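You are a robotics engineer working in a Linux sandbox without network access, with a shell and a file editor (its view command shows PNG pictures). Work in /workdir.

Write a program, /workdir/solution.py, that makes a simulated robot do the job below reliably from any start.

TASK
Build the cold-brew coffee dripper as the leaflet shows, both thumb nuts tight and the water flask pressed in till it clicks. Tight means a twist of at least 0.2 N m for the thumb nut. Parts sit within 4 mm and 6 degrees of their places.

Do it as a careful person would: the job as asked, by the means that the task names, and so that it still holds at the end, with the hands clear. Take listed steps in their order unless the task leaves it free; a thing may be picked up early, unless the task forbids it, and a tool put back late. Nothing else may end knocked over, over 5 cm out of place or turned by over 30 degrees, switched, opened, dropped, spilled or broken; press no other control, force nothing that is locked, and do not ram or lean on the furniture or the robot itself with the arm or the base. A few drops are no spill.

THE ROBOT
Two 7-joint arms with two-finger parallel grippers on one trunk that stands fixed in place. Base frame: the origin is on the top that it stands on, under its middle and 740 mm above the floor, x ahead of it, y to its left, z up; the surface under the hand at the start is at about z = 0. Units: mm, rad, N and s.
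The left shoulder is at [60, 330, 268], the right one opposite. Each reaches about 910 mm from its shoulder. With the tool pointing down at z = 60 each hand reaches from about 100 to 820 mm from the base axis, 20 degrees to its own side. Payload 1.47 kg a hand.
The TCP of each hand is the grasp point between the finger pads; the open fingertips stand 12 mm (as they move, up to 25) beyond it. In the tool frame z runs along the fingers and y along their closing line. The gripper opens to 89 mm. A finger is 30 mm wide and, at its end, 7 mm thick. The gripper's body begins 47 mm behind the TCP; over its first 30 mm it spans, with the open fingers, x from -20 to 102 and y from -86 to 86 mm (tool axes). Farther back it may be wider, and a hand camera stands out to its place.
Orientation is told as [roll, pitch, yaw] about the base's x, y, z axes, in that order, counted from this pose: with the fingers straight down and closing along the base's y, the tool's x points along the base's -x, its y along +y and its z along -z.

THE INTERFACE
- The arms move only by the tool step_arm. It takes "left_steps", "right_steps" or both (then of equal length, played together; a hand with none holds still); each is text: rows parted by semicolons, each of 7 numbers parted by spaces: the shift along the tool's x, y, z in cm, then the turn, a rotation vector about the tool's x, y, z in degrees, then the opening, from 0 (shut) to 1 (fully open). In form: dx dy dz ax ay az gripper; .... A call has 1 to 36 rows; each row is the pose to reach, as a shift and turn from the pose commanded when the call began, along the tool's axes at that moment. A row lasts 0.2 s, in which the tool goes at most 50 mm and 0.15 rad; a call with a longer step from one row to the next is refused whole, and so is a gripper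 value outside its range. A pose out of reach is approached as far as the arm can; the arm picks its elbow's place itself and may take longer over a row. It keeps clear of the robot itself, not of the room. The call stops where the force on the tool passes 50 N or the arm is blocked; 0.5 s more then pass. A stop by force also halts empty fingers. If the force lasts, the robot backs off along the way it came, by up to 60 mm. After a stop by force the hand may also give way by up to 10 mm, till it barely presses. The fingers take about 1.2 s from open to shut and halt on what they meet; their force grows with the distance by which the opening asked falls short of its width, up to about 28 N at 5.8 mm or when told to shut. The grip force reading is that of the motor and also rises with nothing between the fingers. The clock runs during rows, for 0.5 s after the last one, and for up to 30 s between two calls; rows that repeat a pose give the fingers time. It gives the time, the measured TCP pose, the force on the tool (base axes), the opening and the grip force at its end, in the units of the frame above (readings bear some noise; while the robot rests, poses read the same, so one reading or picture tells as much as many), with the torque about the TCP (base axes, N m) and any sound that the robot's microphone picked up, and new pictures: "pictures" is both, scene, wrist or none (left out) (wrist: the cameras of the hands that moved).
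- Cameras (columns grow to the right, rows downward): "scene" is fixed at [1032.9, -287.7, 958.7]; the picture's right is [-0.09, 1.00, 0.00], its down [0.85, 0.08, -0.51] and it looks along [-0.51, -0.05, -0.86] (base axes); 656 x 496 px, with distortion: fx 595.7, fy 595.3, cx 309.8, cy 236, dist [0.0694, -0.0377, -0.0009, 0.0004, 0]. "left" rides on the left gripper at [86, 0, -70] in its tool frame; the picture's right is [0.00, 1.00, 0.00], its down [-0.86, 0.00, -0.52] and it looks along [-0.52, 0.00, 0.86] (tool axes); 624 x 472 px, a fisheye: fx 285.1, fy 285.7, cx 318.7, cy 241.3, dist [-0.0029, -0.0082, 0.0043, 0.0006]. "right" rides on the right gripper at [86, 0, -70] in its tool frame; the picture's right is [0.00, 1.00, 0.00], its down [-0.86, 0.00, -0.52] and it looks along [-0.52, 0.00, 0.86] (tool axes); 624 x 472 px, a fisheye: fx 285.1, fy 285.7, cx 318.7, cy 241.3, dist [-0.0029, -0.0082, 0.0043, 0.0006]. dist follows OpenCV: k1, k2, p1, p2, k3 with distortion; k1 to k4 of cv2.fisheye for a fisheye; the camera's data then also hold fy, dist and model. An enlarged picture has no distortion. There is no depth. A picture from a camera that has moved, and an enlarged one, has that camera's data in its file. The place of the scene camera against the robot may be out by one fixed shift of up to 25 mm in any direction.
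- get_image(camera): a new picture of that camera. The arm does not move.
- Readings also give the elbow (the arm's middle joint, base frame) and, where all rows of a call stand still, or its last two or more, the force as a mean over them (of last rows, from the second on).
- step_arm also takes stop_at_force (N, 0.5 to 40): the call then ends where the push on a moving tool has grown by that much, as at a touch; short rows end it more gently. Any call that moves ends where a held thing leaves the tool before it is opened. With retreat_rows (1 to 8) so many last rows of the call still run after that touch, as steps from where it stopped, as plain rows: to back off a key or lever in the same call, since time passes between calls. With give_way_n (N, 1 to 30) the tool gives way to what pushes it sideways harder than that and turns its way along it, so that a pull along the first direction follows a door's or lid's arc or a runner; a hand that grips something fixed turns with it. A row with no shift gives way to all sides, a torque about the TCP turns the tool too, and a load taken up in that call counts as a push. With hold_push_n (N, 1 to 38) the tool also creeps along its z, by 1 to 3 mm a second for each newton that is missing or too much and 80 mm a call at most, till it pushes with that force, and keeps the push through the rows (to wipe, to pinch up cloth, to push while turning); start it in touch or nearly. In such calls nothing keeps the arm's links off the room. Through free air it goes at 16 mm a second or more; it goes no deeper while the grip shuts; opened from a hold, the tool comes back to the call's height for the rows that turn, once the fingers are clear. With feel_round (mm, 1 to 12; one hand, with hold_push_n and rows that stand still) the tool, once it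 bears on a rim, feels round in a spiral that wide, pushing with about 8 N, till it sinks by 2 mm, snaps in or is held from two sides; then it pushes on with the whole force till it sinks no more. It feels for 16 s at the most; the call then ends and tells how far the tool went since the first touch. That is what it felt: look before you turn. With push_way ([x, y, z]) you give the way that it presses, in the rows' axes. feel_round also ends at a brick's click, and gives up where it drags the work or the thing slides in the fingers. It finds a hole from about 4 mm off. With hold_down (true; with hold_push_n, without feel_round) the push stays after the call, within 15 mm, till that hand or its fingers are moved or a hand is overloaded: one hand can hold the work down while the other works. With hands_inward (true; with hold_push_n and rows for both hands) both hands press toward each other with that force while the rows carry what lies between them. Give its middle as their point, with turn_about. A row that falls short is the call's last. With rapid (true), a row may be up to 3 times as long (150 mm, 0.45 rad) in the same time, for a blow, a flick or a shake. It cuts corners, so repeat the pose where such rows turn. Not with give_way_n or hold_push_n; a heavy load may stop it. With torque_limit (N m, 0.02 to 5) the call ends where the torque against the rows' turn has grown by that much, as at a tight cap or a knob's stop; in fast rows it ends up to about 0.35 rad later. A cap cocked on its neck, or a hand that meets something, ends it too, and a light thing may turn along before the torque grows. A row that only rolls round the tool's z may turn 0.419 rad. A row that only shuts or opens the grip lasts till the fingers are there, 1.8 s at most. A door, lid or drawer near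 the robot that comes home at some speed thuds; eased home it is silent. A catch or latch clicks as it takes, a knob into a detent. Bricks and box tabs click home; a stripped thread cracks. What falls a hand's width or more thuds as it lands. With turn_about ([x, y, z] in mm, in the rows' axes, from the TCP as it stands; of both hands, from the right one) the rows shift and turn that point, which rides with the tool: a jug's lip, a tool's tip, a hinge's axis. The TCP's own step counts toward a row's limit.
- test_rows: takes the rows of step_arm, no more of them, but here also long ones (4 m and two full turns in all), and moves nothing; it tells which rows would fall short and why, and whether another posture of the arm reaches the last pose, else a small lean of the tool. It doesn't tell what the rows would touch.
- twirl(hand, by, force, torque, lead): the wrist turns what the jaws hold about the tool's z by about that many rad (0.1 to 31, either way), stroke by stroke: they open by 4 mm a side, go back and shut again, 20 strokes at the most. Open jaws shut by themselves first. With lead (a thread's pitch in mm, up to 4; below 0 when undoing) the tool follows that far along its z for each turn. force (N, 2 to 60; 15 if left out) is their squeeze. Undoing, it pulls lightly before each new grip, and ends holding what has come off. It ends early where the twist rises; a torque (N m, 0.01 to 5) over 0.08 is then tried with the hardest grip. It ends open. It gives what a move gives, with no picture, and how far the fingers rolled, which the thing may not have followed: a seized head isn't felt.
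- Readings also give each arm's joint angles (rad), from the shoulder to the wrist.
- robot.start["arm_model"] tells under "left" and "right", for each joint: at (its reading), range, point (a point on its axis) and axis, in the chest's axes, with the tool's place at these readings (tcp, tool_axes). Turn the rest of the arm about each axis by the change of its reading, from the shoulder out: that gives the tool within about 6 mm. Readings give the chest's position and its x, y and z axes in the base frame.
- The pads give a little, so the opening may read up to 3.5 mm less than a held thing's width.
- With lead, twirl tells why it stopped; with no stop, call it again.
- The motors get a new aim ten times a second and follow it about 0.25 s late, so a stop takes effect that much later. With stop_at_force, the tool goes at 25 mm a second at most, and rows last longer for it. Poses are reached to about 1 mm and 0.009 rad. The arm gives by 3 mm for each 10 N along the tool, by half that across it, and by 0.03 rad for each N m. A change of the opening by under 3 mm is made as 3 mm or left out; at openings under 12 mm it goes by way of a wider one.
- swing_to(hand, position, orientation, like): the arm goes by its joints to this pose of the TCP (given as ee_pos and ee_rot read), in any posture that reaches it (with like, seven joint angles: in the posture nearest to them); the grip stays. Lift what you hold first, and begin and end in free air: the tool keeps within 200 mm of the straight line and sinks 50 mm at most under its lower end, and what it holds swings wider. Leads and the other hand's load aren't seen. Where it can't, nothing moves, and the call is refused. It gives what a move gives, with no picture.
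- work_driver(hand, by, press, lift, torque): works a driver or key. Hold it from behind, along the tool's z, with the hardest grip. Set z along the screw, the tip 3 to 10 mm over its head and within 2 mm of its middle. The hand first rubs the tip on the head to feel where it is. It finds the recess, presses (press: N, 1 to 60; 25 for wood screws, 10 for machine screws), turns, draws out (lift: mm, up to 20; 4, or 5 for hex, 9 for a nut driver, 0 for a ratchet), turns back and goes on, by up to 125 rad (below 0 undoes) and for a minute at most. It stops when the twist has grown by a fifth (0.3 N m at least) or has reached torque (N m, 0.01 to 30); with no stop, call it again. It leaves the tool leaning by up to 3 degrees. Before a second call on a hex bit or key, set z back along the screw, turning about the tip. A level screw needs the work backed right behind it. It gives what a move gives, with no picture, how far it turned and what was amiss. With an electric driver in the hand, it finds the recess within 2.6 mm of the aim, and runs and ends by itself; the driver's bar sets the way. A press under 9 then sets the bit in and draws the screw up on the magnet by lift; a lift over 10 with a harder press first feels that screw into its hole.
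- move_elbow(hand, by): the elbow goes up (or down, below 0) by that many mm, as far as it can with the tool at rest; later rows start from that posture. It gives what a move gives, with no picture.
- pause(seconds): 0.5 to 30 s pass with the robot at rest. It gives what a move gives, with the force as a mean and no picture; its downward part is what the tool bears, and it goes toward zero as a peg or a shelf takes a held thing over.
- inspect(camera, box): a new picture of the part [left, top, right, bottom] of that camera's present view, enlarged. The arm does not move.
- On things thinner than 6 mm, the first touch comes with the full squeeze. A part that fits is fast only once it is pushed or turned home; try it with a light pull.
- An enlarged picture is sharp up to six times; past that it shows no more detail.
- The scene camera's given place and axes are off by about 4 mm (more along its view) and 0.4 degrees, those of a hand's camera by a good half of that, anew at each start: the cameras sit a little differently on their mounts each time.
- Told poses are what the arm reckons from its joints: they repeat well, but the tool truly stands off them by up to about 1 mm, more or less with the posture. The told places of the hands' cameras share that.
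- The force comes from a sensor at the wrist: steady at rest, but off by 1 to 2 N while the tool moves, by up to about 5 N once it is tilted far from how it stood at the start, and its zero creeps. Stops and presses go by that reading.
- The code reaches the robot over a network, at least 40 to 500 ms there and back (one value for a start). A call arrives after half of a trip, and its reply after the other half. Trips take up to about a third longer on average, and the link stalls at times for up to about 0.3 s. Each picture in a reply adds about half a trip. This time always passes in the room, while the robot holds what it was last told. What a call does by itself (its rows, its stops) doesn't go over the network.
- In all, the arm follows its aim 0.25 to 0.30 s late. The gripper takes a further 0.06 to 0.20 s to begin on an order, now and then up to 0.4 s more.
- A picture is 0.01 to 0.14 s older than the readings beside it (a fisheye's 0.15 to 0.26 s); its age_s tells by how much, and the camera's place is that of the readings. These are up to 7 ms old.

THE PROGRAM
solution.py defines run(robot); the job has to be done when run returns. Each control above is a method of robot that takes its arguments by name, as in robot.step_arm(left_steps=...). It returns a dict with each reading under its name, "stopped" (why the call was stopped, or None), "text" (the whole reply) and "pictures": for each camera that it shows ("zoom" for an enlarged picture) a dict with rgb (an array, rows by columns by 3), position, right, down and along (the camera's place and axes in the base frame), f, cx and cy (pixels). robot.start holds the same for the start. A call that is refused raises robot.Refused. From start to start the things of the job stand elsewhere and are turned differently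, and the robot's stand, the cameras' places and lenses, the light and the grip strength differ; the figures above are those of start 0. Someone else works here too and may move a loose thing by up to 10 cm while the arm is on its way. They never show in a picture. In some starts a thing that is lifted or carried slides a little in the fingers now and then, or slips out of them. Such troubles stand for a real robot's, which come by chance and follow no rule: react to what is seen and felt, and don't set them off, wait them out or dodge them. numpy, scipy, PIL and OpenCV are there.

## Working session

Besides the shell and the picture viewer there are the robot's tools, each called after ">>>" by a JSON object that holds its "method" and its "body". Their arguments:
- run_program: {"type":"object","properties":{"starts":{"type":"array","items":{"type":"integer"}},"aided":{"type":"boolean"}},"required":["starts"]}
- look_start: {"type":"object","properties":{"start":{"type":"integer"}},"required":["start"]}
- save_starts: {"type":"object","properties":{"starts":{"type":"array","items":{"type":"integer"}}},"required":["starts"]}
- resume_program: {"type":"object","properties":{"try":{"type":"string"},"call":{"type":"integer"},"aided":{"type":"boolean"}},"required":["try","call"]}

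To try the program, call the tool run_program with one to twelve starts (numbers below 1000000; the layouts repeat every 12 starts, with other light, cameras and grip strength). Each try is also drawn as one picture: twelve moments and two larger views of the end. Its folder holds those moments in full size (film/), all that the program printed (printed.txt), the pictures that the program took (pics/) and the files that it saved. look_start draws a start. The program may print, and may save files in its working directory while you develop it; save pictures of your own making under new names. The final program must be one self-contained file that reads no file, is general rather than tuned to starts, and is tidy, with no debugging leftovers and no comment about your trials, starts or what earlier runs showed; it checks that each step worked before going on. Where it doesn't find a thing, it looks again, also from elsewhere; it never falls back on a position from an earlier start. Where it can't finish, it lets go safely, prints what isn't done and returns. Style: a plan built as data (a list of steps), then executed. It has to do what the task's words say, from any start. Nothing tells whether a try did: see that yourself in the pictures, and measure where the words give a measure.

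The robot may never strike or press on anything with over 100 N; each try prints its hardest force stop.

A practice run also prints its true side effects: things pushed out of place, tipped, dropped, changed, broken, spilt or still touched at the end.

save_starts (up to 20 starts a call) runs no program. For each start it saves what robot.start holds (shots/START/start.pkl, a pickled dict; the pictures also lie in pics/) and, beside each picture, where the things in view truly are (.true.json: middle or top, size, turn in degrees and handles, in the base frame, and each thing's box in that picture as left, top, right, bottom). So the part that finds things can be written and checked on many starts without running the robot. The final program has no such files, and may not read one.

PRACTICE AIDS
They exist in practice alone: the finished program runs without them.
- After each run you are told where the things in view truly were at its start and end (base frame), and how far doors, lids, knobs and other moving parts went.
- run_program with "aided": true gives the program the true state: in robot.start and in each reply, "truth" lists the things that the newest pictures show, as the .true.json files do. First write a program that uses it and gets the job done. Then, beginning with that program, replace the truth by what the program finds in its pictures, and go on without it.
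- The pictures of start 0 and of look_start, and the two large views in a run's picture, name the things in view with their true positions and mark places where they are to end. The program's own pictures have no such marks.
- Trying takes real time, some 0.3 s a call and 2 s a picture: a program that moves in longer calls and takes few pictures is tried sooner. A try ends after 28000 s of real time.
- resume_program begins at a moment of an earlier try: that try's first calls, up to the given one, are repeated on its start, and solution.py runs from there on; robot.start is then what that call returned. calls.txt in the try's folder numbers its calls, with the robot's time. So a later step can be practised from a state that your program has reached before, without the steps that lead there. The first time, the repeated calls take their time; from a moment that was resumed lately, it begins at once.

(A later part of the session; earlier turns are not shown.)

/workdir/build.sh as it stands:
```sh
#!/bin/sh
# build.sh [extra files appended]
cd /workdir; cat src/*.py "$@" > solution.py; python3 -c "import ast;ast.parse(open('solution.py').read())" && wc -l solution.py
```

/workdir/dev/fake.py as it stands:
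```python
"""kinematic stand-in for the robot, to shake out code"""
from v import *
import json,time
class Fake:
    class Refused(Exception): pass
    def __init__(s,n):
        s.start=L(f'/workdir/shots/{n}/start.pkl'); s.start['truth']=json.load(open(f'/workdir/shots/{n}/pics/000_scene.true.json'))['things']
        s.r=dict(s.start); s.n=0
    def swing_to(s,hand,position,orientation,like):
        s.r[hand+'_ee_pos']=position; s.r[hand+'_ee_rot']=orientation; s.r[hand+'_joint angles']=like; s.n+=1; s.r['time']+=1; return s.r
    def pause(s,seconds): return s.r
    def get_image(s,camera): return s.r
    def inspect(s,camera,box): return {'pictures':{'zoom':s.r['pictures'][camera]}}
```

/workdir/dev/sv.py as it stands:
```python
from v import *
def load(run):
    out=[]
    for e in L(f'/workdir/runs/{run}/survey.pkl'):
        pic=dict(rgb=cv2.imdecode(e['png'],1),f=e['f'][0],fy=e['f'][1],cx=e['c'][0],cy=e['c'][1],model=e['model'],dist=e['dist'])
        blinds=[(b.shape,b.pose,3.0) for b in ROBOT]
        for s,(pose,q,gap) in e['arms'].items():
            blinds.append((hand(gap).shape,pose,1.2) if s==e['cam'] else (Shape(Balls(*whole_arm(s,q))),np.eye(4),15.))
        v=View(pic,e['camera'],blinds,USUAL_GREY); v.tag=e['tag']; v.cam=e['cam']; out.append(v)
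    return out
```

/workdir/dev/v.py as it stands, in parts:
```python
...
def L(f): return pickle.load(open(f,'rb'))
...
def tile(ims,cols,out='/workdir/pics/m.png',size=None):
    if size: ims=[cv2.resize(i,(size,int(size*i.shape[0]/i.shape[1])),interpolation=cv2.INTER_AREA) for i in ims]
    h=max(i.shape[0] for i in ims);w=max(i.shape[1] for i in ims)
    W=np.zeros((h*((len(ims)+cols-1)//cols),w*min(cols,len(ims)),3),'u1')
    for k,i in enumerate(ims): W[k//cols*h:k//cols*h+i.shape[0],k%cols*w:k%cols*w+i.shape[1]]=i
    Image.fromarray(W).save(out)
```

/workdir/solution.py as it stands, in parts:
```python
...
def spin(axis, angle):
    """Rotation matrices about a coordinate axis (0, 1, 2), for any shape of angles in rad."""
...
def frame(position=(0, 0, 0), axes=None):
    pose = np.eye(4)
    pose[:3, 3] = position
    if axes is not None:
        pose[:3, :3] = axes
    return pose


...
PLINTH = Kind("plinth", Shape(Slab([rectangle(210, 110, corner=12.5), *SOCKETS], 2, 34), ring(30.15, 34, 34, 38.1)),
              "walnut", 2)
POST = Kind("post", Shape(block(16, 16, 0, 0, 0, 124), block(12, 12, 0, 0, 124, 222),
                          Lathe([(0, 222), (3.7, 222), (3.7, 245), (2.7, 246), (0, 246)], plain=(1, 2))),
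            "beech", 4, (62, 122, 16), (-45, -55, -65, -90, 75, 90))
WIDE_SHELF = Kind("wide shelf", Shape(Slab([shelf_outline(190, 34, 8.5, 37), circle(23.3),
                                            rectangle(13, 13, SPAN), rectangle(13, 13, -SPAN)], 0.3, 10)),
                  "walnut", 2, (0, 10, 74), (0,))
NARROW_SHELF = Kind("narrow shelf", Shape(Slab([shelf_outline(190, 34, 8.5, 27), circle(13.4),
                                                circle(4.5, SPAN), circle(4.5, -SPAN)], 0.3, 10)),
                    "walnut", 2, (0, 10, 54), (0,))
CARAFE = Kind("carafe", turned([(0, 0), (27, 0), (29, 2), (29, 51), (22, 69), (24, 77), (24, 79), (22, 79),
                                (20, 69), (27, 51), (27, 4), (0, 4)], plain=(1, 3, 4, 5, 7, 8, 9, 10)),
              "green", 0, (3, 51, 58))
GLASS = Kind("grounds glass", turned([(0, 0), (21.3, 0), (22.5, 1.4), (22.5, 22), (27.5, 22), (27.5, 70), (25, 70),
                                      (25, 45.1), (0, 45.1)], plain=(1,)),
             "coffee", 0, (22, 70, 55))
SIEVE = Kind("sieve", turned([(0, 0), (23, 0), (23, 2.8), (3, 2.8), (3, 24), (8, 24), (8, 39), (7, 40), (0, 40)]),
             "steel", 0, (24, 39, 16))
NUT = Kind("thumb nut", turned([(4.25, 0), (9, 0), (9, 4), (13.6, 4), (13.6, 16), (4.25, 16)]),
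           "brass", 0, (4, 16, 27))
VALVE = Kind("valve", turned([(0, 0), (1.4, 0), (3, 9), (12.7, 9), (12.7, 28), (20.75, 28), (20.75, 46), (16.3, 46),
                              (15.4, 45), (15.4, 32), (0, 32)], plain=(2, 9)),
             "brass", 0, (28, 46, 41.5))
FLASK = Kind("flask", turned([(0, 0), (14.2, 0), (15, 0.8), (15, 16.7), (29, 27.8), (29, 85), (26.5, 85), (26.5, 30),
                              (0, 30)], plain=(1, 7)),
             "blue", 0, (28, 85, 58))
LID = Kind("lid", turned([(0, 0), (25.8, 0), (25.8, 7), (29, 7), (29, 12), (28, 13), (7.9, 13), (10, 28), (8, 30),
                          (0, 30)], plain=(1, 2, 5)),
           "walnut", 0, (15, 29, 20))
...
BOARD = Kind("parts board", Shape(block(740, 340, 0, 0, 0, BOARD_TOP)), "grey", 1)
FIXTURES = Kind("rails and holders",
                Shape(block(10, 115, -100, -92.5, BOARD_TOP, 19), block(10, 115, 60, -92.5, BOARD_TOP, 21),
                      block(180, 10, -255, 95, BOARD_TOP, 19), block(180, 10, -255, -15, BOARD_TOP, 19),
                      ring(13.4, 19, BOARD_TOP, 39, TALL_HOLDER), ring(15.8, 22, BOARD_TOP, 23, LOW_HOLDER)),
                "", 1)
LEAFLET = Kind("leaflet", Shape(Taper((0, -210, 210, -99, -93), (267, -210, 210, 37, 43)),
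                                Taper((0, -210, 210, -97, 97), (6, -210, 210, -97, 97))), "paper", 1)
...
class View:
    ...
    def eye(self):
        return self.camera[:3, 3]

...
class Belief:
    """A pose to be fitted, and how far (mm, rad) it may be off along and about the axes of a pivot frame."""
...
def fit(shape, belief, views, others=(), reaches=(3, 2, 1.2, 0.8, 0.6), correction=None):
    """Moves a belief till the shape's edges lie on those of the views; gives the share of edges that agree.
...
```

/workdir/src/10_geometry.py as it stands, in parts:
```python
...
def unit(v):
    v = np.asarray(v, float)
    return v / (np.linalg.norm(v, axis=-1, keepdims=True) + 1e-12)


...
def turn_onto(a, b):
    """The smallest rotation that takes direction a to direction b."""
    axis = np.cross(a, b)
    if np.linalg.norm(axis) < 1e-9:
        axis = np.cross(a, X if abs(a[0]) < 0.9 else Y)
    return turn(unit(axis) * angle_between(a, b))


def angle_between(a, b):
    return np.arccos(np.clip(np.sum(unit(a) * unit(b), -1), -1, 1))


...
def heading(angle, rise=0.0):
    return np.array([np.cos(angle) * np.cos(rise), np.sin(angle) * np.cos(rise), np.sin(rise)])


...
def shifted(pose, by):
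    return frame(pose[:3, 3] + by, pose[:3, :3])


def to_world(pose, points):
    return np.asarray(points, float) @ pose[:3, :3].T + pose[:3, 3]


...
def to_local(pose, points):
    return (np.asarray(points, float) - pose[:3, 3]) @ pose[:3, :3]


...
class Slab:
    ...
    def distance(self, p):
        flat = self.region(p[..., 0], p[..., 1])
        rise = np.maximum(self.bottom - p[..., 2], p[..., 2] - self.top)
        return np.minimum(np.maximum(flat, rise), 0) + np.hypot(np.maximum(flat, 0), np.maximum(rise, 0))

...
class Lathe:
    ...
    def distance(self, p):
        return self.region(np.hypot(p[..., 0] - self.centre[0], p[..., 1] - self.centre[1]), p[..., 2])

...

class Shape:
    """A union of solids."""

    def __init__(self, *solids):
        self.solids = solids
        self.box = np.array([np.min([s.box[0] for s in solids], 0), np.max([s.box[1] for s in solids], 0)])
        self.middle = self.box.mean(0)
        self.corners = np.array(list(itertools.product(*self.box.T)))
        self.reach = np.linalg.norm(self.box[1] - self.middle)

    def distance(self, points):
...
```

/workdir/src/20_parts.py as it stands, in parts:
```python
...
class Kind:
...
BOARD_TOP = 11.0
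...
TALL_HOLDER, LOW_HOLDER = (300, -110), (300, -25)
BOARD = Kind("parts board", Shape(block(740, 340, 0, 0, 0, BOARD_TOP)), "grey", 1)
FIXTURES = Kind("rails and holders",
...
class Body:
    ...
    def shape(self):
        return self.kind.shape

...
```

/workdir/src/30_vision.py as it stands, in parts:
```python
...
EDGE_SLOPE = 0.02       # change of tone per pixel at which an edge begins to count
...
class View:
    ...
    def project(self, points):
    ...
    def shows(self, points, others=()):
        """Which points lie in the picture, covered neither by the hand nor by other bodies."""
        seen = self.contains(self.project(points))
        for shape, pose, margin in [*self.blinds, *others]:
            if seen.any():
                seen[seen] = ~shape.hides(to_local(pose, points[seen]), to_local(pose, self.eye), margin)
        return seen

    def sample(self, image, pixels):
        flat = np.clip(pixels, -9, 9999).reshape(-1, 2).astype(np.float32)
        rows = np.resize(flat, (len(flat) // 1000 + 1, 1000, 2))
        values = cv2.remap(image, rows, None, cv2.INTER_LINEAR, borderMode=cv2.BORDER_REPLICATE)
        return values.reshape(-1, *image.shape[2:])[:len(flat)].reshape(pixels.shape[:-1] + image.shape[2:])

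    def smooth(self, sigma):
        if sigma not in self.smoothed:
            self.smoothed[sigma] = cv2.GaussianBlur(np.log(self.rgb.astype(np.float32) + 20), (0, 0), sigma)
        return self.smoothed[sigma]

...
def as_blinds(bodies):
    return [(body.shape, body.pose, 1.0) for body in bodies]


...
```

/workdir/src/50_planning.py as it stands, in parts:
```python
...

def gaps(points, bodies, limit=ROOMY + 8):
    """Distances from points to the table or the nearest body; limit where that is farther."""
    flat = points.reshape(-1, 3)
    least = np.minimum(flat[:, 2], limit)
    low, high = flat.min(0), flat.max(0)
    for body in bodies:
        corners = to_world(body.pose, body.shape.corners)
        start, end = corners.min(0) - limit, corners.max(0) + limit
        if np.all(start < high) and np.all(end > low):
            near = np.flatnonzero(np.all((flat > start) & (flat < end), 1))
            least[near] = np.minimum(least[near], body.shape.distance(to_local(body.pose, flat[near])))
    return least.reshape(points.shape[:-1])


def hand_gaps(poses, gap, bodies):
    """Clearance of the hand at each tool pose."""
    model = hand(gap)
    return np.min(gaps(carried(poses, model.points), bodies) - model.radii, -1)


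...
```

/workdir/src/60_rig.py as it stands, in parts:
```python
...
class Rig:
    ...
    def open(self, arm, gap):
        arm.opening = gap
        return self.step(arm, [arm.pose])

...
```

```bash
cd /workdir
cd dev && cat >> sv.py <<'E'
import json,time
RUNS={int(r.split('start')[1])%12:r.split('/')[-1] for r in glob.glob('/workdir/runs/009_*')+glob.glob('/workdir/runs/010_*')}
KINDS={'stepped post':POST,'small carafe':CARAFE,'wide shelf':WIDE_SHELF,'narrow shelf':NARROW_SHELF,'grounds glass':GLASS,'drip sieve':SIEVE,'drip valve':VALVE,'flask lid':LID,'thumb nut':NUT,'water flask':FLASK,'dripper plinth':PLINTH,'dripper leaflet':LEAFLET,'dripper parts board':BOARD}
BYNAME={k.name:k for k in [*KINDS.values(),FIXTURES]}
BP=frame((396,-226,0),spin(2,np.radians(135)))
def truth(s):
    out=[]
    for c in ('scene','left','right'):
        for t in json.load(open(f'/workdir/shots/{s}/pics/000_{c}.true.json'))['things']:
            if t['name'] in KINDS and not any(o['centre']==t['centre'] for o in out): out.append(t)
    return out
def calibrated(s):
    V=load(RUNS[s]); P=frame((354,-269,11),BP[:3,:3]); info={}
    for cam in ('right','left'):
        vs=[v for v in V if v.tag=='cal' and v.cam==cam]
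        cor=Belief(np.eye(4),3,.007); b=Belief(P,(5,5,5),(.003,.003,.05)) if cam=='right' else Belief(P,1,.003)
        a=fit(PLINTH.shape,b,vs,(),(7,5,3,2,1.2,.8,.6),cor)
        info[cam]=(a,b.pose,cor.departure)
        if cam=='right': P=b.pose
        for v in V:
            if v.cam==cam and v.tag!='cal': v.camera=v.camera@cor.pose
    return V,P,info
E
python3 - <<'E'
from sv import *
for s in range(12):
    t=time.time(); V,P,info=calibrated(s)
    print(s,*['%s %.2f %s %s'%(c,a,p[:3,3].round(1),(d*[1,1,1,57,57,57]).round(1)) for c,(a,p,d) in info.items()],round(time.time()-t,1))
E
```

```text
0 right 0.92 [ 354.8 -269.6   11.8] [-1.2  0.6 -6.3 -0.  -0.1  0. ] left 0.91 [ 354.  -268.2   11.6] [-0.1  2.3 -1.7 -0.   0.4 -0.2] 1.0
1 right 0.92 [ 354.3 -268.    10.7] [ 0.6  0.7 -1.1 -0.2  0.1 -0. ] left 0.83 [ 354.  -267.1   10.7] [-0.8  0.3 -2.8 -0.2  0.1  0.1] 1.0
2 right 0.92 [ 354.5 -269.    10.9] [-0.6 -0.   0.4 -0.   0.  -0. ] left 0.91 [ 354.6 -268.5   10.7] [ 0.6 -1.4 -2.6  0.1  0.1 -0.1] 1.0
3 right 0.90 [ 352.3 -270.3   10.5] [-1.4  0.8 -2.5  0.   0.1  0.2] left 0.91 [ 353.4 -269.8   10.4] [ 0.6 -0.  -1.9 -0.1 -0.1  0.2] 1.0
4 right 0.92 [ 352.7 -269.9   11.8] [-1.1  0.7 -0.9 -0.1  0.1 -0. ] left 0.91 [ 352.6 -269.9   11.7] [ 1.6  1.6  1.8 -0.1  0.1 -0.2] 1.0
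5 right 0.92 [ 353.1 -267.4   12.2] [-2.1  0.  -1.4 -0.2  0.1  0. ] left 0.91 [ 353.  -268.    11.9] [-0.2 -0.6 -3.2 -0.1 -0.  -0.1] 1.0
6 right 0.92 [ 352.6 -268.6    9.2] [-1.9 -3.4  3.8  0.1  0.3  0. ] left 0.90 [ 352.  -269.7   10. ] [-2.8 -1.2 -1.  -0.1 -0.  -0.3] 1.0
7 right 0.91 [ 353.4 -269.3   11.5] [-1.7 -0.5  3.  -0.2  0.2 -0.3] left 0.87 [ 353.4 -269.6   12.1] [-0.9 -1.6  3.6  0.  -0.   0.2] 0.9
8 right 0.91 [ 352.6 -267.8   12.2] [ 0.6  1.5 -0.8 -0.3  0.2  0.1] left 0.90 [ 352.9 -268.6   12. ] [-0.9  0.3 -2.4 -0.2  0.1 -0.1] 1.0
9 right 0.90 [ 352.2 -269.8   11.7] [-1.3 -1.2 -0.9 -0.1 -0.  -0. ] left 0.88 [ 352.9 -269.7   10.9] [ 2.1  1.6 -4.9 -0.  -0.1  0.4] 0.9
10 right 0.91 [ 353.9 -267.6   10.9] [-1.8 -0.1 -5.1 -0.1  0.1  0. ] left 0.87 [ 353.7 -267.8   11.6] [ 2.2 -2.   3.6 -0.1  0.2 -0. ] 1.0
11 right 0.93 [ 351.6 -269.7   12.2] [ 3.1  0.5 -4.8 -0.2 -0.  -0.1] left 0.92 [ 352.6 -269.7   12. ] [-0.5  0.2 -0.8 -0.3 -0.  -0.4] 1.0
```

```bash
cd /workdir/dev && cat > ref.py <<'E'
from sv import *
from multiprocessing import Pool
def one(s):
    V,P,info=calibrated(s); off=P[:3,3]-[354,-269,11]
    vs=[v for v in V if v.tag=='wide' and v.cam=='right']
    out=[]
    for t in truth(s):
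        k=KINDS[t['name']]; c=np.array(t['centre'])+off
        if k is LEAFLET: out.append((k.name,frame((*c[:2],0),spin(2,np.radians(t['yaw']))),0)); continue
        if k is BOARD: out.append((k.name,shifted(BP,off),0)); continue
        if k is PLINTH: out.append((k.name,P,0)); continue
        if k is POST: Rs=[spin(2,np.radians(135))@spin(1,np.pi/2)]
        elif k.folds: Rs=[spin(2,np.radians(45))]
        elif t['tilt'] in (0,180): Rs=[spin(1,np.radians(t['tilt']))]
        else: Rs=[spin(2,a)@spin(1,np.radians(t['tilt'])) for a in np.radians(range(0,360,15))]
        near=sorted([v for v in vs if v.shows(c[None])[0]],key=lambda v:np.linalg.norm(v.eye-c))[:4]
        def go(R,re):
            b=Belief(frame(c-R@k.shape.middle,R),1,.05,frame(k.shape.middle)); return fit(k.shape,b,near,(),re),b.pose
        R=max(Rs,key=lambda R:go(R,(3,2))[0]) if len(Rs)>1 else Rs[0]
        a,p=go(R,(4,3,2,1.5,1)); out.append((k.name,p,a))
        if a<.45 or np.linalg.norm(to_world(p,k.shape.middle)-c)>1.8 or abs(np.degrees(angle_between(p[:3,2],Z))-t['tilt'])>3: print(s,k.name,round(a,2),(to_world(p,k.shape.middle)-c).round(1),t['tilt'],np.degrees(angle_between(p[:3,2],Z)).round(),len(near))
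    return out
if __name__=='__main__':
    R=Pool(2).map(one,range(12)); pickle.dump(R,open('ref.pkl','wb'))
    for n in BYNAME: print(n,np.round([a for o in R for m,p,a in o if m==n],2))
E
time OMP_NUM_THREADS=1 python3 ref.py
```

```text
2 sieve 0.59 [ 1.2 -0.3 -1.9] 23 23.0 4
3 post 0.79 [-0.7 -1.1  1.8] 90 90.0 4
3 carafe 0.53 [ 0.6 -0.2  2.2] 0 1.0 4
3 grounds glass 0.6 [ 0.7 -2.  -0.1] 0 0.0 4
3 lid 0.73 [ 1.4 -0.5 -1.4] 14 14.0 4
3 thumb nut 0.7 [-0.2 -2.3 -0.4] 0 2.0 4
3 thumb nut 0.7 [ 0.6 -2.6 -0.4] 21 25.0 4
3 flask 0.54 [ 1.2 -1.9 -0.9] 90 90.0 4
6 post 0.66 [ 1.4 -0.5 -1.5] 90 90.0 4
6 wide shelf 0.68 [ 2.1 -0.2 -0.7] 0 1.0 4
6 narrow shelf 0.72 [ 1.5 -2.  -2.4] 0 0.0 4
6 thumb nut 0.52 [ 0.1 -1.2 -1.7] 0 2.0 4
6 thumb nut 0.46 [ 1.9  0.2 -1.8] 44 44.0 4
7 thumb nut 0.66 [ 0.6 -1.7  0.6] 0 2.0 4
7 thumb nut 0.8 [ 0.7 -1.7  0.5] 22 24.0 4
11 thumb nut 0.7 [ 1.  -0.3 -1.7] 0 3.0 4
11 flask 0.67 [ 0.6 -1.9 -0. ] 63 63.0 4
0 post 0.79 [ 1.4  0.5 -1.3] 90 90.0 4
0 thumb nut 0.86 [ 1.5 -0.9 -1. ] 0 3.0 4
1 post 0.69 [ 1.2  0.3 -1.4] 90 90.0 4
1 post 0.72 [ 1.5  0.1 -1.8] 90 90.0 4
1 grounds glass 0.48 [1.2 0.2 1.3] 0 1.0 4
1 narrow shelf 0.82 [ 0.6 -1.5 -1.2] 0 0.0 4
1 valve 0.68 [ 1.1  0.4 -1.5] 0 1.0 4
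1 lid 0.66 [-0.3 -0.9 -1.9] 0 1.0 4
4 post 0.77 [ 1.3  0.5 -1.5] 90 90.0 4
8 flask 0.66 [ 1.3  0.2 -1.3] 90 90.0 4
post [0.79 0.86 0.69 0.72 0.74 0.87 0.55 0.79 0.77 0.85 0.79 0.85 0.66 0.6  0.78 0.86 0.73 0.78 0.69 0.79 0.68 0.78 0.61 0.73]
carafe [0.67 0.63 0.63 0.53 0.71 0.51 0.65 0.57 0.65 0.62 0.52 0.59]
wide shelf [0.83 0.82 0.82 0.79 0.87 0.84 0.68 0.76 0.85 0.83 0.81 0.87]
narrow shelf [0.84 0.82 0.84 0.82 0.85 0.83 0.72 0.8  0.84 0.76 0.73 0.77]
grounds glass [0.58 0.48 0.69 0.6  0.61 0.5  0.5  0.55 0.61 0.61 0.52 0.47]
sieve [0.62 0.57 0.59 0.62 0.65 0.65 0.6  0.6  0.6  0.56 0.56 0.58]
valve [0.67 0.68 0.6  0.63 0.78 0.63 0.52 0.71 0.71 0.66 0.63 0.61]
lid [0.66 0.66 0.62 0.73 0.74 0.59 0.57 0.75 0.74 0.62 0.57 0.58]
thumb nut [0.86 0.85 0.66 0.75 0.81 0.76 0.7  0.7  0.84 0.66 0.77 0.79 0.52 0.46 0.66 0.8  0.74 0.71 0.5  0.64 0.77 0.73 0.7  0.7 ]
flask [0.61 0.49 0.67 0.54 0.58 0.6  0.58 0.5  0.66 0.5  0.46 0.67]
plinth [0 0 0 0 0 0 0 0 0 0 0 0]
leaflet [0 0 0 0 0 0 0 0 0 0 0]
parts board [0 0 0 0 0 0 0 0 0 0 0 0]
rails and holders []
real	0m27.622s
user	0m53.453s
sys	0m0.589s
```

```bash
cd /workdir/dev && cat > col.py <<'E'
from sv import *
REF=L('ref.pkl')
def tones(rgb):
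    t=np.log(cv2.GaussianBlur(rgb.astype('f4'),(0,0),.8)+4); return np.stack([t[...,0]-t[...,1],t[...,2]-t[...,1],t.mean(-1)],-1)
rng=np.random.default_rng(0)
S={}
def samples(s):
    V,P,info=calibrated(s); B=[Body(BYNAME[n],p) for n,p,a in REF[s]]; board=[b for b in B if b.kind is BOARD][0]; B.append(Body(FIXTURES,board.pose))
    vs=[v for v in V if v.tag=='wide' and v.cam=='right']; out={}
    for v in vs:
        T=tones(v.rgb); oth=[(b.shape,b.pose,3.) for b in B if b.kind is not BOARD]
        p=to_world(board.pose,np.c_[rng.uniform(-360,360,1500),rng.uniform(-160,160,1500),np.full(1500,11)]); p=p[v.shows(p,oth)]
        g=v.sample(T,v.project(p)); grey=np.median(g,0); out.setdefault('grey',[]).append(grey[None]); out.setdefault('parts board',[]).append(g[:300]-grey)
        p=np.c_[rng.uniform(-450,450,600),rng.uniform(-200,260,600),np.full(600,0)]; p=to_world(board.pose,p[(abs(p[:,0])>375)|(abs(p[:,1])>175)]); p=p[v.shows(p,oth)]
        out.setdefault('table',[]).append(v.sample(T,v.project(p))-grey)
        for b in B:
            if b.kind is BOARD: continue
            q=rng.uniform(*b.shape.box,(400 if b.kind is not FIXTURES else 20000,3)); 
            if b.kind.folds==0:
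                pr=b.shape.solids[0].profile; top=np.argmax(pr[:,1]); ok=np.hypot(q[:,0],q[:,1])<np.interp(q[:,2],pr[:top+1,1]+np.arange(top+1)*1e-6,pr[:top+1,0])-1.5
            else: ok=b.shape.distance(q)<-1.5
            p=to_world(b.pose,q[ok][:100]); p=p[v.shows(p,[(o.shape,o.pose,2.) for o in B if o is not b and o.kind is not BOARD])]
            out.setdefault(b.kind.name,[]).append(v.sample(T,v.project(p))-grey)
    return {k:np.vstack(x) for k,x in out.items()}
if __name__=='__main__':
    from multiprocessing import Pool
    R=Pool(2).map(samples,range(12)); print(R[0]['grey'])
    S={k:np.vstack([r[k] for r in R if k in r]) for k in R[0]}; pickle.dump(S,open('col.pkl','wb'))
    ims=[]
    for k,x in S.items():
        if k=='grey': continue
        print(k,len(x),np.percentile(x,[10,50,90],axis=0).T.round(2).tolist())
        im=[]
        for a,b,ra,rb in ((0,1,(-.6,.8),(-1.8,.7)),(1,2,(-1.8,.7),(-2,1.2))):
            h=np.histogram2d(x[:,b],x[:,a],(180,180),(rb,ra))[0][::-1]; h=255-np.clip(np.log1p(h)/np.log1p(h.max())*255,0,255).astype('u1'); h=np.dstack([h]*3).copy()
            cv2.line(h,(int(-ra[0]/(ra[1]-ra[0])*180),0),(int(-ra[0]/(ra[1]-ra[0])*180),180),(255,150,150)); yy=int(180+rb[0]/(rb[1]-rb[0])*180); cv2.line(h,(0,yy),(180,yy),(255,150,150)); h[0]=h[:,0]=0; im.append(h)
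        im=np.hstack(im); cv2.putText(im,k,(3,14),0,.5,(0,0,255)); ims.append(im)
    tile(ims,4)
E
OMP_NUM_THREADS=1 python3 col.py
```

```text
[[ 0.044 -0.121  4.594]
 [ 0.037 -0.114  4.553]
 [ 0.042 -0.115  4.605]
 [ 0.044 -0.122  4.5  ]
 [ 0.041 -0.118  4.551]
 [ 0.052 -0.129  4.438]
 [ 0.046 -0.125  4.542]
 [ 0.041 -0.121  4.51 ]
 [ 0.036 -0.117  4.514]
 [ 0.045 -0.127  4.526]
 [ 0.041 -0.117  4.502]]
parts board 39599 [[-0.02, -0.0, 0.01], [-0.02, 0.0, 0.03], [-0.23, -0.0, 0.1]]
table 12237 [[0.18, 0.22, 0.24], [-0.37, -0.33, -0.24], [0.0, 0.15, 0.25]]
post 19576 [[0.21, 0.23, 0.26], [-0.42, -0.36, -0.32], [-0.52, 0.17, 0.25]]
carafe 8646 [[-0.11, -0.03, 0.1], [-0.26, -0.1, -0.02], [-0.32, -0.19, -0.03]]
wide shelf 8420 [[0.29, 0.35, 0.4], [-0.34, -0.26, -0.17], [-1.05, -0.43, -0.32]]
grounds glass 9953 [[-0.03, 0.07, 0.32], [-0.18, -0.06, -0.01], [-0.96, -0.71, -0.32]]
sieve 2762 [[-0.01, 0.01, 0.11], [-0.11, 0.02, 0.06], [-0.33, 0.04, 0.26]]
narrow shelf 7337 [[0.26, 0.34, 0.4], [-0.33, -0.23, -0.12], [-1.12, -0.47, -0.33]]
valve 8351 [[0.23, 0.34, 0.56], [-1.42, -0.91, -0.66], [-1.51, -0.81, -0.36]]
lid 8156 [[0.32, 0.38, 0.47], [-0.47, -0.3, -0.22], [-1.36, -0.7, -0.5]]
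thumb nut 14265 [[0.21, 0.31, 0.43], [-1.12, -0.81, -0.53], [-1.05, -0.68, -0.19]]
flask 9599 [[-0.29, -0.2, -0.04], [0.06, 0.22, 0.3], [-0.53, -0.36, -0.17]]
leaflet 351 [[0.02, 0.05, 0.44], [-0.35, -0.03, 0.0], [-1.07, 0.32, 0.44]]
plinth 9894 [[0.31, 0.36, 0.41], [-0.4, -0.28, -0.2], [-0.74, -0.48, -0.36]]
rails and holders 5737 [[-0.02, -0.0, 0.03], [-0.01, 0.04, 0.07], [-1.18, -0.49, -0.26]]
```

View /workdir/pics/m.png

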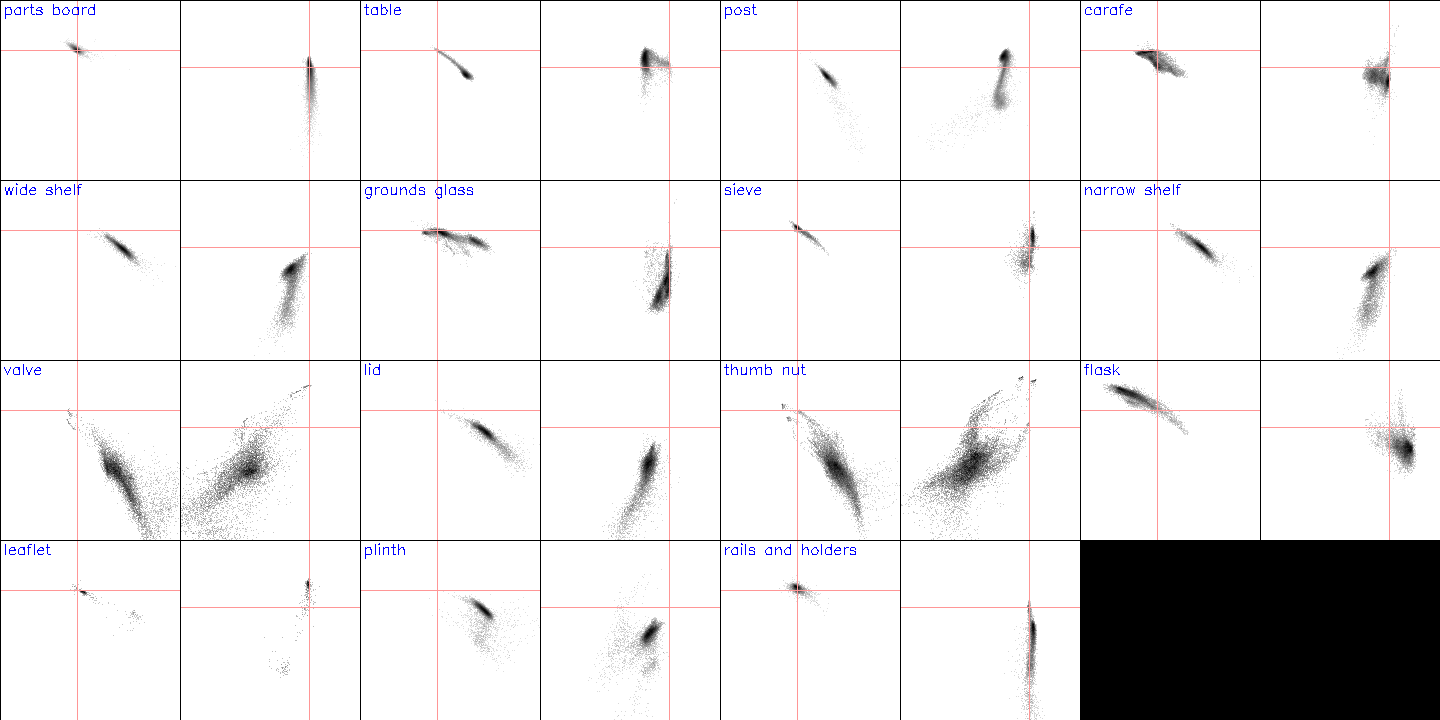

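```bash
cd /workdir && cat > src/33_finding.py <<'E'
# ---------------------------------------------------------------- finding things

USUAL_GREY = np.array([0.155, -0.02, 4.45])     # warmth, redness and brightness of the parts board
COLOURS = {                                     # their ranges against the board's, and how softly these end
    "grey": [((-0.09, 0.09), (-0.08, 0.08), (-0.8, 0.5))],
    "paper": [((-0.08, 0.16), (-0.08, 0.1), (0.1, 2))],
    "beech": [((0.32, 0.62), (-0.07, 0.06), (-0.7, 2))],
    "walnut": [((0.26, 0.9), (0.075, 1), (-3, 0))],
    "brass": [((0.56, 9), (-9, 0.02), (-3, 2)), ((0.05, 9), (-9, -0.03), (0.55, 2))],
    "green": [((-0.12, 0.42), (-0.3, -0.04), (-0.6, 0.3))],
    "blue": [((-9, -0.1), (-1, 0.03), (-1, 0.4)), ((-9, 0.08), (-1, -0.025), (-0.6, 0))],
    "coffee": [((0.03, 0.4), (0.03, 0.4), (-1.5, -0.5))],
    "steel": [((-0.15, 0.1), (-0.05, 0.08), (-1, 2))],
}
COLOUR_SOFTNESS = (0.02, 0.012, 0.05)


def tones(view, sigma):
    """Warmth, redness and brightness of each pixel."""
    logs = np.log(np.maximum(np.exp(view.smooth(sigma)) - 16, 1))
    return logs @ np.float32([[0.55, 0.83, 1 / 3], [0.28, -1.38, 1 / 3], [-0.83, 0.55, 1 / 3]])


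@functools.lru_cache(maxsize=64)
def colour_map(view, colour):
    """How well each pixel has a colour, from 0 to 1."""
    tone = tones(view, 0.8 if view.model else 1.4) - np.float32(view.grey)
    likeness = np.max([np.prod([np.clip(0.5 + np.minimum(tone[..., k] - low, high - tone[..., k]) / (2 * soft), 0, 1)
                                for k, ((low, high), soft) in enumerate(zip(box, COLOUR_SOFTNESS))], 0)
                       for box in COLOURS[colour]], 0)
    if colour == "steel":
        scale = view.focal[0] / np.linalg.norm(view.eye - [*view.eye[:2] / 2, 0])
        around = cv2.medianBlur(np.clip(tone[..., 2] * 100 + 128, 0, 255).astype(np.uint8), int(25 * scale) * 2 + 1)
        likeness *= np.clip((tone[..., 2] * 100 + 128 - around - 5) / 6, 0, 1)
        likeness = cv2.morphologyEx(likeness, cv2.MORPH_CLOSE, np.ones((int(4 * scale) + 1,) * 2))
    return likeness.astype(np.float32)


def sharpness(view, points):
    """How much a view tells about places: it falls with the size of a pixel there."""
    return 1 / (0.8 + np.linalg.norm(points - view.eye, axis=-1) / view.focal[0]) ** 2


class Poll:
    """A grid of places over the table, and where they show in the views."""

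    def __init__(self, views, middle, radius, known):
        self.step = 7.0
        across = np.arange(-radius, radius + 1, self.step)
        self.places = np.stack(np.meshgrid(across + middle[0], across + middle[1], [10.0, 25, 42], indexing="ij"), -1)
        self.ballots = []
        for view in views:
            seen = view.shows(self.places.reshape(-1, 3), as_blinds(known)).reshape(self.places.shape[:-1])
            self.ballots.append((view, view.project(self.places[seen]), seen, sharpness(view, self.places[seen])))

    def spots(self, kind, known, count):
        """The places with most of a kind's colour that no known body accounts for."""
        votes, voters = np.zeros((2, *self.places.shape[:-1]))
        for view, pixels, seen, weights in self.ballots:
            votes[seen] += weights * view.sample(colour_map(view, kind.colour), pixels)
            voters[seen] += weights
        votes = (votes / (voters + 0.15)) ** 2
        size = np.sort(kind.shape.box[1] - kind.shape.box[0])[1] / self.step
        taken = gaps(self.places, [body for body in known if body.kind.colour != "grey"], 9) < 7
        near, far = (ndimage.gaussian_filter(votes * ~taken, (size * s, size * s, 0)) for s in (0.3, 1.0))
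        votes = near - 0.8 * far
        peaks = votes == ndimage.maximum_filter(votes, (int(size) + 3, int(size) + 3, 5))
        order = np.argsort(-votes[peaks])[:count]
        return [place for place, vote in zip(self.places[peaks][order], votes[peaks][order])
                if vote > 0.12 * votes.max()]


class Patch:
    """The edges, sorted by direction, and the colour that a view shows on a plane that faces it."""

    def __init__(self, view, kind, middle, cell, known):
        along = unit(middle - view.eye)
        self.camera = frame(view.eye, turn_onto(Z, along))
        self.zoom = np.linalg.norm(middle - view.eye) / cell
        self.half = int(kind.shape.reach * 1.15 / cell) + 16
        steps = np.arange(-self.half, self.half + 1) * cell
        plane = middle + steps[:, None, None] * self.camera[:3, 1] + steps[:, None] * self.camera[:3, 0]
        pixels = view.project(plane)
        density = view.focal[0] / self.zoom
        tone = view.sample(view.smooth(max(0.7, round(density) / 2)), pixels)
        front = (view.eye + (plane - view.eye) * (1 - min(kind.shape.reach, 40) / cell / self.zoom)).reshape(-1, 3)
        seen = view.shows(front, as_blinds(known)).reshape(plane.shape[:-1])
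        down, right = np.gradient(tone, axis=(0, 1))
        slopes = np.array([np.linalg.norm(right * np.cos(a) + down * np.sin(a), axis=2)
                           for a in np.arange(8) * np.pi / 8])
        least = 1.2 * EDGE_SLOPE * min(density, 1.3)
        edges = slopes ** 2 / (slopes ** 2 + least ** 2) * (slopes / (slopes.max(0) + 1e-6)) ** 4
        edges = ndimage.gaussian_filter(edges, (0, 0.7, 0.7))
        self.edges = ((edges - 0.8 * ndimage.gaussian_filter(edges, (0, 4, 4))) * seen).ravel()
        self.colour = np.where(seen, view.sample(colour_map(view, kind.colour), pixels), 0.4).ravel()
        self.weight = sharpness(view, middle) * seen[self.half // 2:-self.half // 2, self.half // 2:-self.half // 2].mean()

    def cells(self, points):
        p = to_local(self.camera, points)
        return p[:, :2] / np.maximum(p[:, 2:], 1) * self.zoom

    def index(self, cells, limit):
        cells = np.clip(np.round(cells), -limit, limit).astype(int)
        return cells[:, 1] * (2 * self.half + 1) + cells[:, 0]

    def scores(self, kind, pose, shifts):
        """How well a part at pose, moved by each of the shifts, matches."""
        eye = unit(to_local(pose, self.camera[:3, 3]) - kind.shape.middle)
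        bearing = np.arctan2(eye[1], eye[0])
        if not kind.folds:
            pose, bearing = pose @ frame(axes=spin(2, bearing)), 0
        grain = 0.2 if kind.folds else 0.07
        points, tangents, skin = sketch(kind, round(bearing / grain) * grain, round(np.arcsin(eye[2]) / grain) * grain)
        middle = to_world(pose, kind.shape.middle)
        moves = self.index(self.cells(middle + shifts), 14)[:, None] + len(self.colour) // 2
        cells = self.cells(to_world(pose, points))
        run = self.cells(to_world(pose, points + tangents)) - cells
        bins = np.round(np.arctan2(run[:, 0], -run[:, 1]) / np.pi * 8).astype(int) % 8
        edges = self.edges[moves + self.index(cells, self.half - 14) + bins * len(self.colour)].mean(1)
        colour = self.colour[moves + self.index(self.cells(to_world(pose, skin)), self.half - 14)].mean(1)
        return self.weight * (edges + 0.3 * colour)


@functools.cache
def sketch(kind, bearing, rise):
    """A few of a kind's edges as seen from one direction, and a few points within it."""
    shape = kind.shape
    points, tangents = shape.edges(shape.middle + heading(bearing, rise) * (250 + 3 * shape.reach), shape.reach / 20)
    some = np.linspace(0, len(points) - 1, 100).astype(int)
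    skin = shape.skin(shape.reach / 8)
    skin = skin[np.random.default_rng(0).integers(len(skin), size=50)]
    return points[some], tangents[some], skin + 0.1 * (shape.middle - skin)


@functools.cache
def attitudes(kind):
    """The ways in which a thing may be turned where it lies."""
    if not kind.folds:
        k = np.arange(300)
        return np.array([turn_onto(Z, heading(a, b)) for a, b in zip(k * 2.39996, np.arcsin(1 - k / 149.5))])
    pitches = np.radians([90, 78, 102, 66, 114] if kind is POST else [0])
    yaws = np.radians(np.arange(0, 180 if kind.folds == 2 else 360, 4))
    return np.array([spin(2, yaw) @ spin(1, pitch) for yaw in yaws for pitch in pitches])


def best_views(views, middle, known, count):
    """The sharpest views of a place that see it from unlike sides."""
    views = [view for view in views if view.shows(middle[None] + [0, 0, 15], as_blinds(known))[0]]
    merits = np.array([sharpness(view, middle) for view in views])
    chosen = []
    while len(chosen) < min(count, len(views)):
        chosen.append(views[np.argmax(merits)])
        merits *= [min(1, angle_between(view.eye - middle, chosen[-1].eye - middle) / 0.7) for view in views]
    return chosen


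def guesses(kind, views, middle, known, count):
    """The unlike poses near a place at which a kind matches the views best."""
    step, turns = max(2.5, kind.shape.reach / 25), attitudes(kind)
    steps = np.arange(-4, 5) * step
    shifts = np.array(list(itertools.product(steps, steps, steps[1:-1] if kind.grip else [0])))
    for _ in range(5):
        patches = [Patch(view, kind, middle, step / 2, known) for view in views]
        poses = [frame(middle - axes @ kind.shape.middle, axes) for axes in turns]
        scores = np.array([sum(patch.scores(kind, pose, shifts) for patch in patches) for pose in poses])
        shift = shifts[np.argmax(scores.max(0))]
        if np.abs(shift).max() < 3.5 * step:
            break
        middle = middle + shift
    merits, found = scores.max(1), []
    for _ in range(count):
        best = np.argmax(merits)
        found.append(shifted(poses[best], shifts[np.argmax(scores[best])]))
        axis = 0 if kind.folds in (1, 2) else 2
        merits[angle_between(turns[:, :, axis], turns[best, :, axis]) < 0.45] = -np.inf
    return found


def colour_share(kind, pose, views, known):
    """How much of a part has its colour in the views."""
    skin = to_world(pose, sketch(kind, 0, 0)[2])
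    samples = [view.sample(colour_map(view, kind.colour), view.project(skin[view.shows(skin, as_blinds(known))]))
               for view in views]
    return np.concatenate([[0], *samples]).mean()


def recognise(kind, views, middle, known):
    """The merit and the pose of the best match of a kind near a place."""
    standing = [body for body in known if body.kind not in (BOARD, TABLE)]
    if not kind.grip:
        middle = np.array([*middle[:2], kind.shape.middle[2] + BOARD_TOP * (kind is PLINTH)])
    views = best_views(views, middle, standing, 4)
    results = [(0.0, None)]
    for pose in guesses(kind, views, middle, standing, 1 if kind.folds else 4) if views else ():
        size = max(1, kind.shape.reach / 60)
        belief = Belief(pose, (10, 10, 10 if kind.grip else 1), (0.2 if kind.grip else 0.003,) * 2 + (0.2,),
                        frame(kind.shape.middle))
        agreement = fit(kind.shape, belief, views, as_blinds(standing), (4 * size, 2.5 * size, 1.5 * size, 1.5))
        rest = gaps(to_world(belief.pose, kind.shape.skin(kind.shape.reach / 8)), known).min() if kind.grip else 0
        results.append((agreement + 0.4 * colour_share(kind, belief.pose, views, standing)
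                        - 0.04 * max(0, abs(rest) - 2), belief.pose))
    return max(results, key=lambda result: result[0])


E
python3 - <<'E'
p='/workdir/src/10_geometry.py'; s=open(p).read()
s=s.replace('''class Shape:
    """A union of solids."""
''','''class Ground:
    """All that lies under z = 0."""

    box = np.array([[-2e3, -2e3, -1e3], [2e3, 2e3, 0]])

    def distance(self, p):
        return p[..., 2]


class Shape:
    """A union of solids."""
''')
open(p,'w').write(s)
p='/workdir/src/20_parts.py'; s=open(p).read()
s=s.replace('BOARD = Kind("parts board"','TABLE = Kind("table", Shape(Ground()))\nBOARD = Kind("parts board"').replace('BOARD_TOP)), "grey", 1)','BOARD_TOP)), "grey", 2)')
s=s.rstrip('\n')+'''


def gaps(points, bodies, limit=28.0):
    """Distances from points to the nearest of the bodies; limit where that is farther."""
    flat = points.reshape(-1, 3)
    least = np.full(len(flat), float(limit))
    low, high = flat.min(0), flat.max(0)
    for body in bodies:
        corners = to_world(body.pose, body.shape.corners)
        start, end = corners.min(0) - limit, corners.max(0) + limit
        if np.all(start < high) and np.all(end > low):
            near = np.flatnonzero(np.all((flat > start) & (flat < end), 1))
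            least[near] = np.minimum(least[near], body.shape.distance(to_local(body.pose, flat[near])))
    return least.reshape(points.shape[:-1])


'''
open(p,'w').write(s)
p='/workdir/src/50_planning.py'; s=open(p).read()
a=s.index('def gaps('); b=s.index('def hand_gaps'); s=s[:a]+s[b:]
open(p,'w').write(s)
E
cd dev; cat > t4.py <<'E'
from sv import *
REF=L('ref.pkl')
s=int(sys.argv[1]); V,P,info=calibrated(s)
def grey_of(vs,board):
    rng=np.random.default_rng(0); p=to_world(board,np.c_[rng.uniform(-360,360,1500),rng.uniform(-160,160,1500),np.full(1500,11)])
    return np.median(np.vstack([v.sample(tones(v,.8),v.project(p[v.shows(p)])) for v in vs]),0)
vs=[v for v in V if v.tag=='wide' and v.cam=='right']; g=grey_of(vs,BP); print(g)
ims=[]
for v in [vs[k] for k in (2,6,8,9)]:
    v.grey=g; out=np.zeros(v.rgb.shape,'f4')
    for c,col in dict(beech=(90,70,40),walnut=(200,60,0),brass=(255,255,0),green=(0,255,0),blue=(0,80,255),coffee=(200,0,200),steel=(255,255,255)).items(): out=np.maximum(out,colour_map(v,c)[...,None]*col)
    ims+=[v.rgb,out.astype('u1')]
tile(ims,4,size=480)
E
python3 t4.py 2
```

```text
[ 0.176 -0.004  4.624]
```

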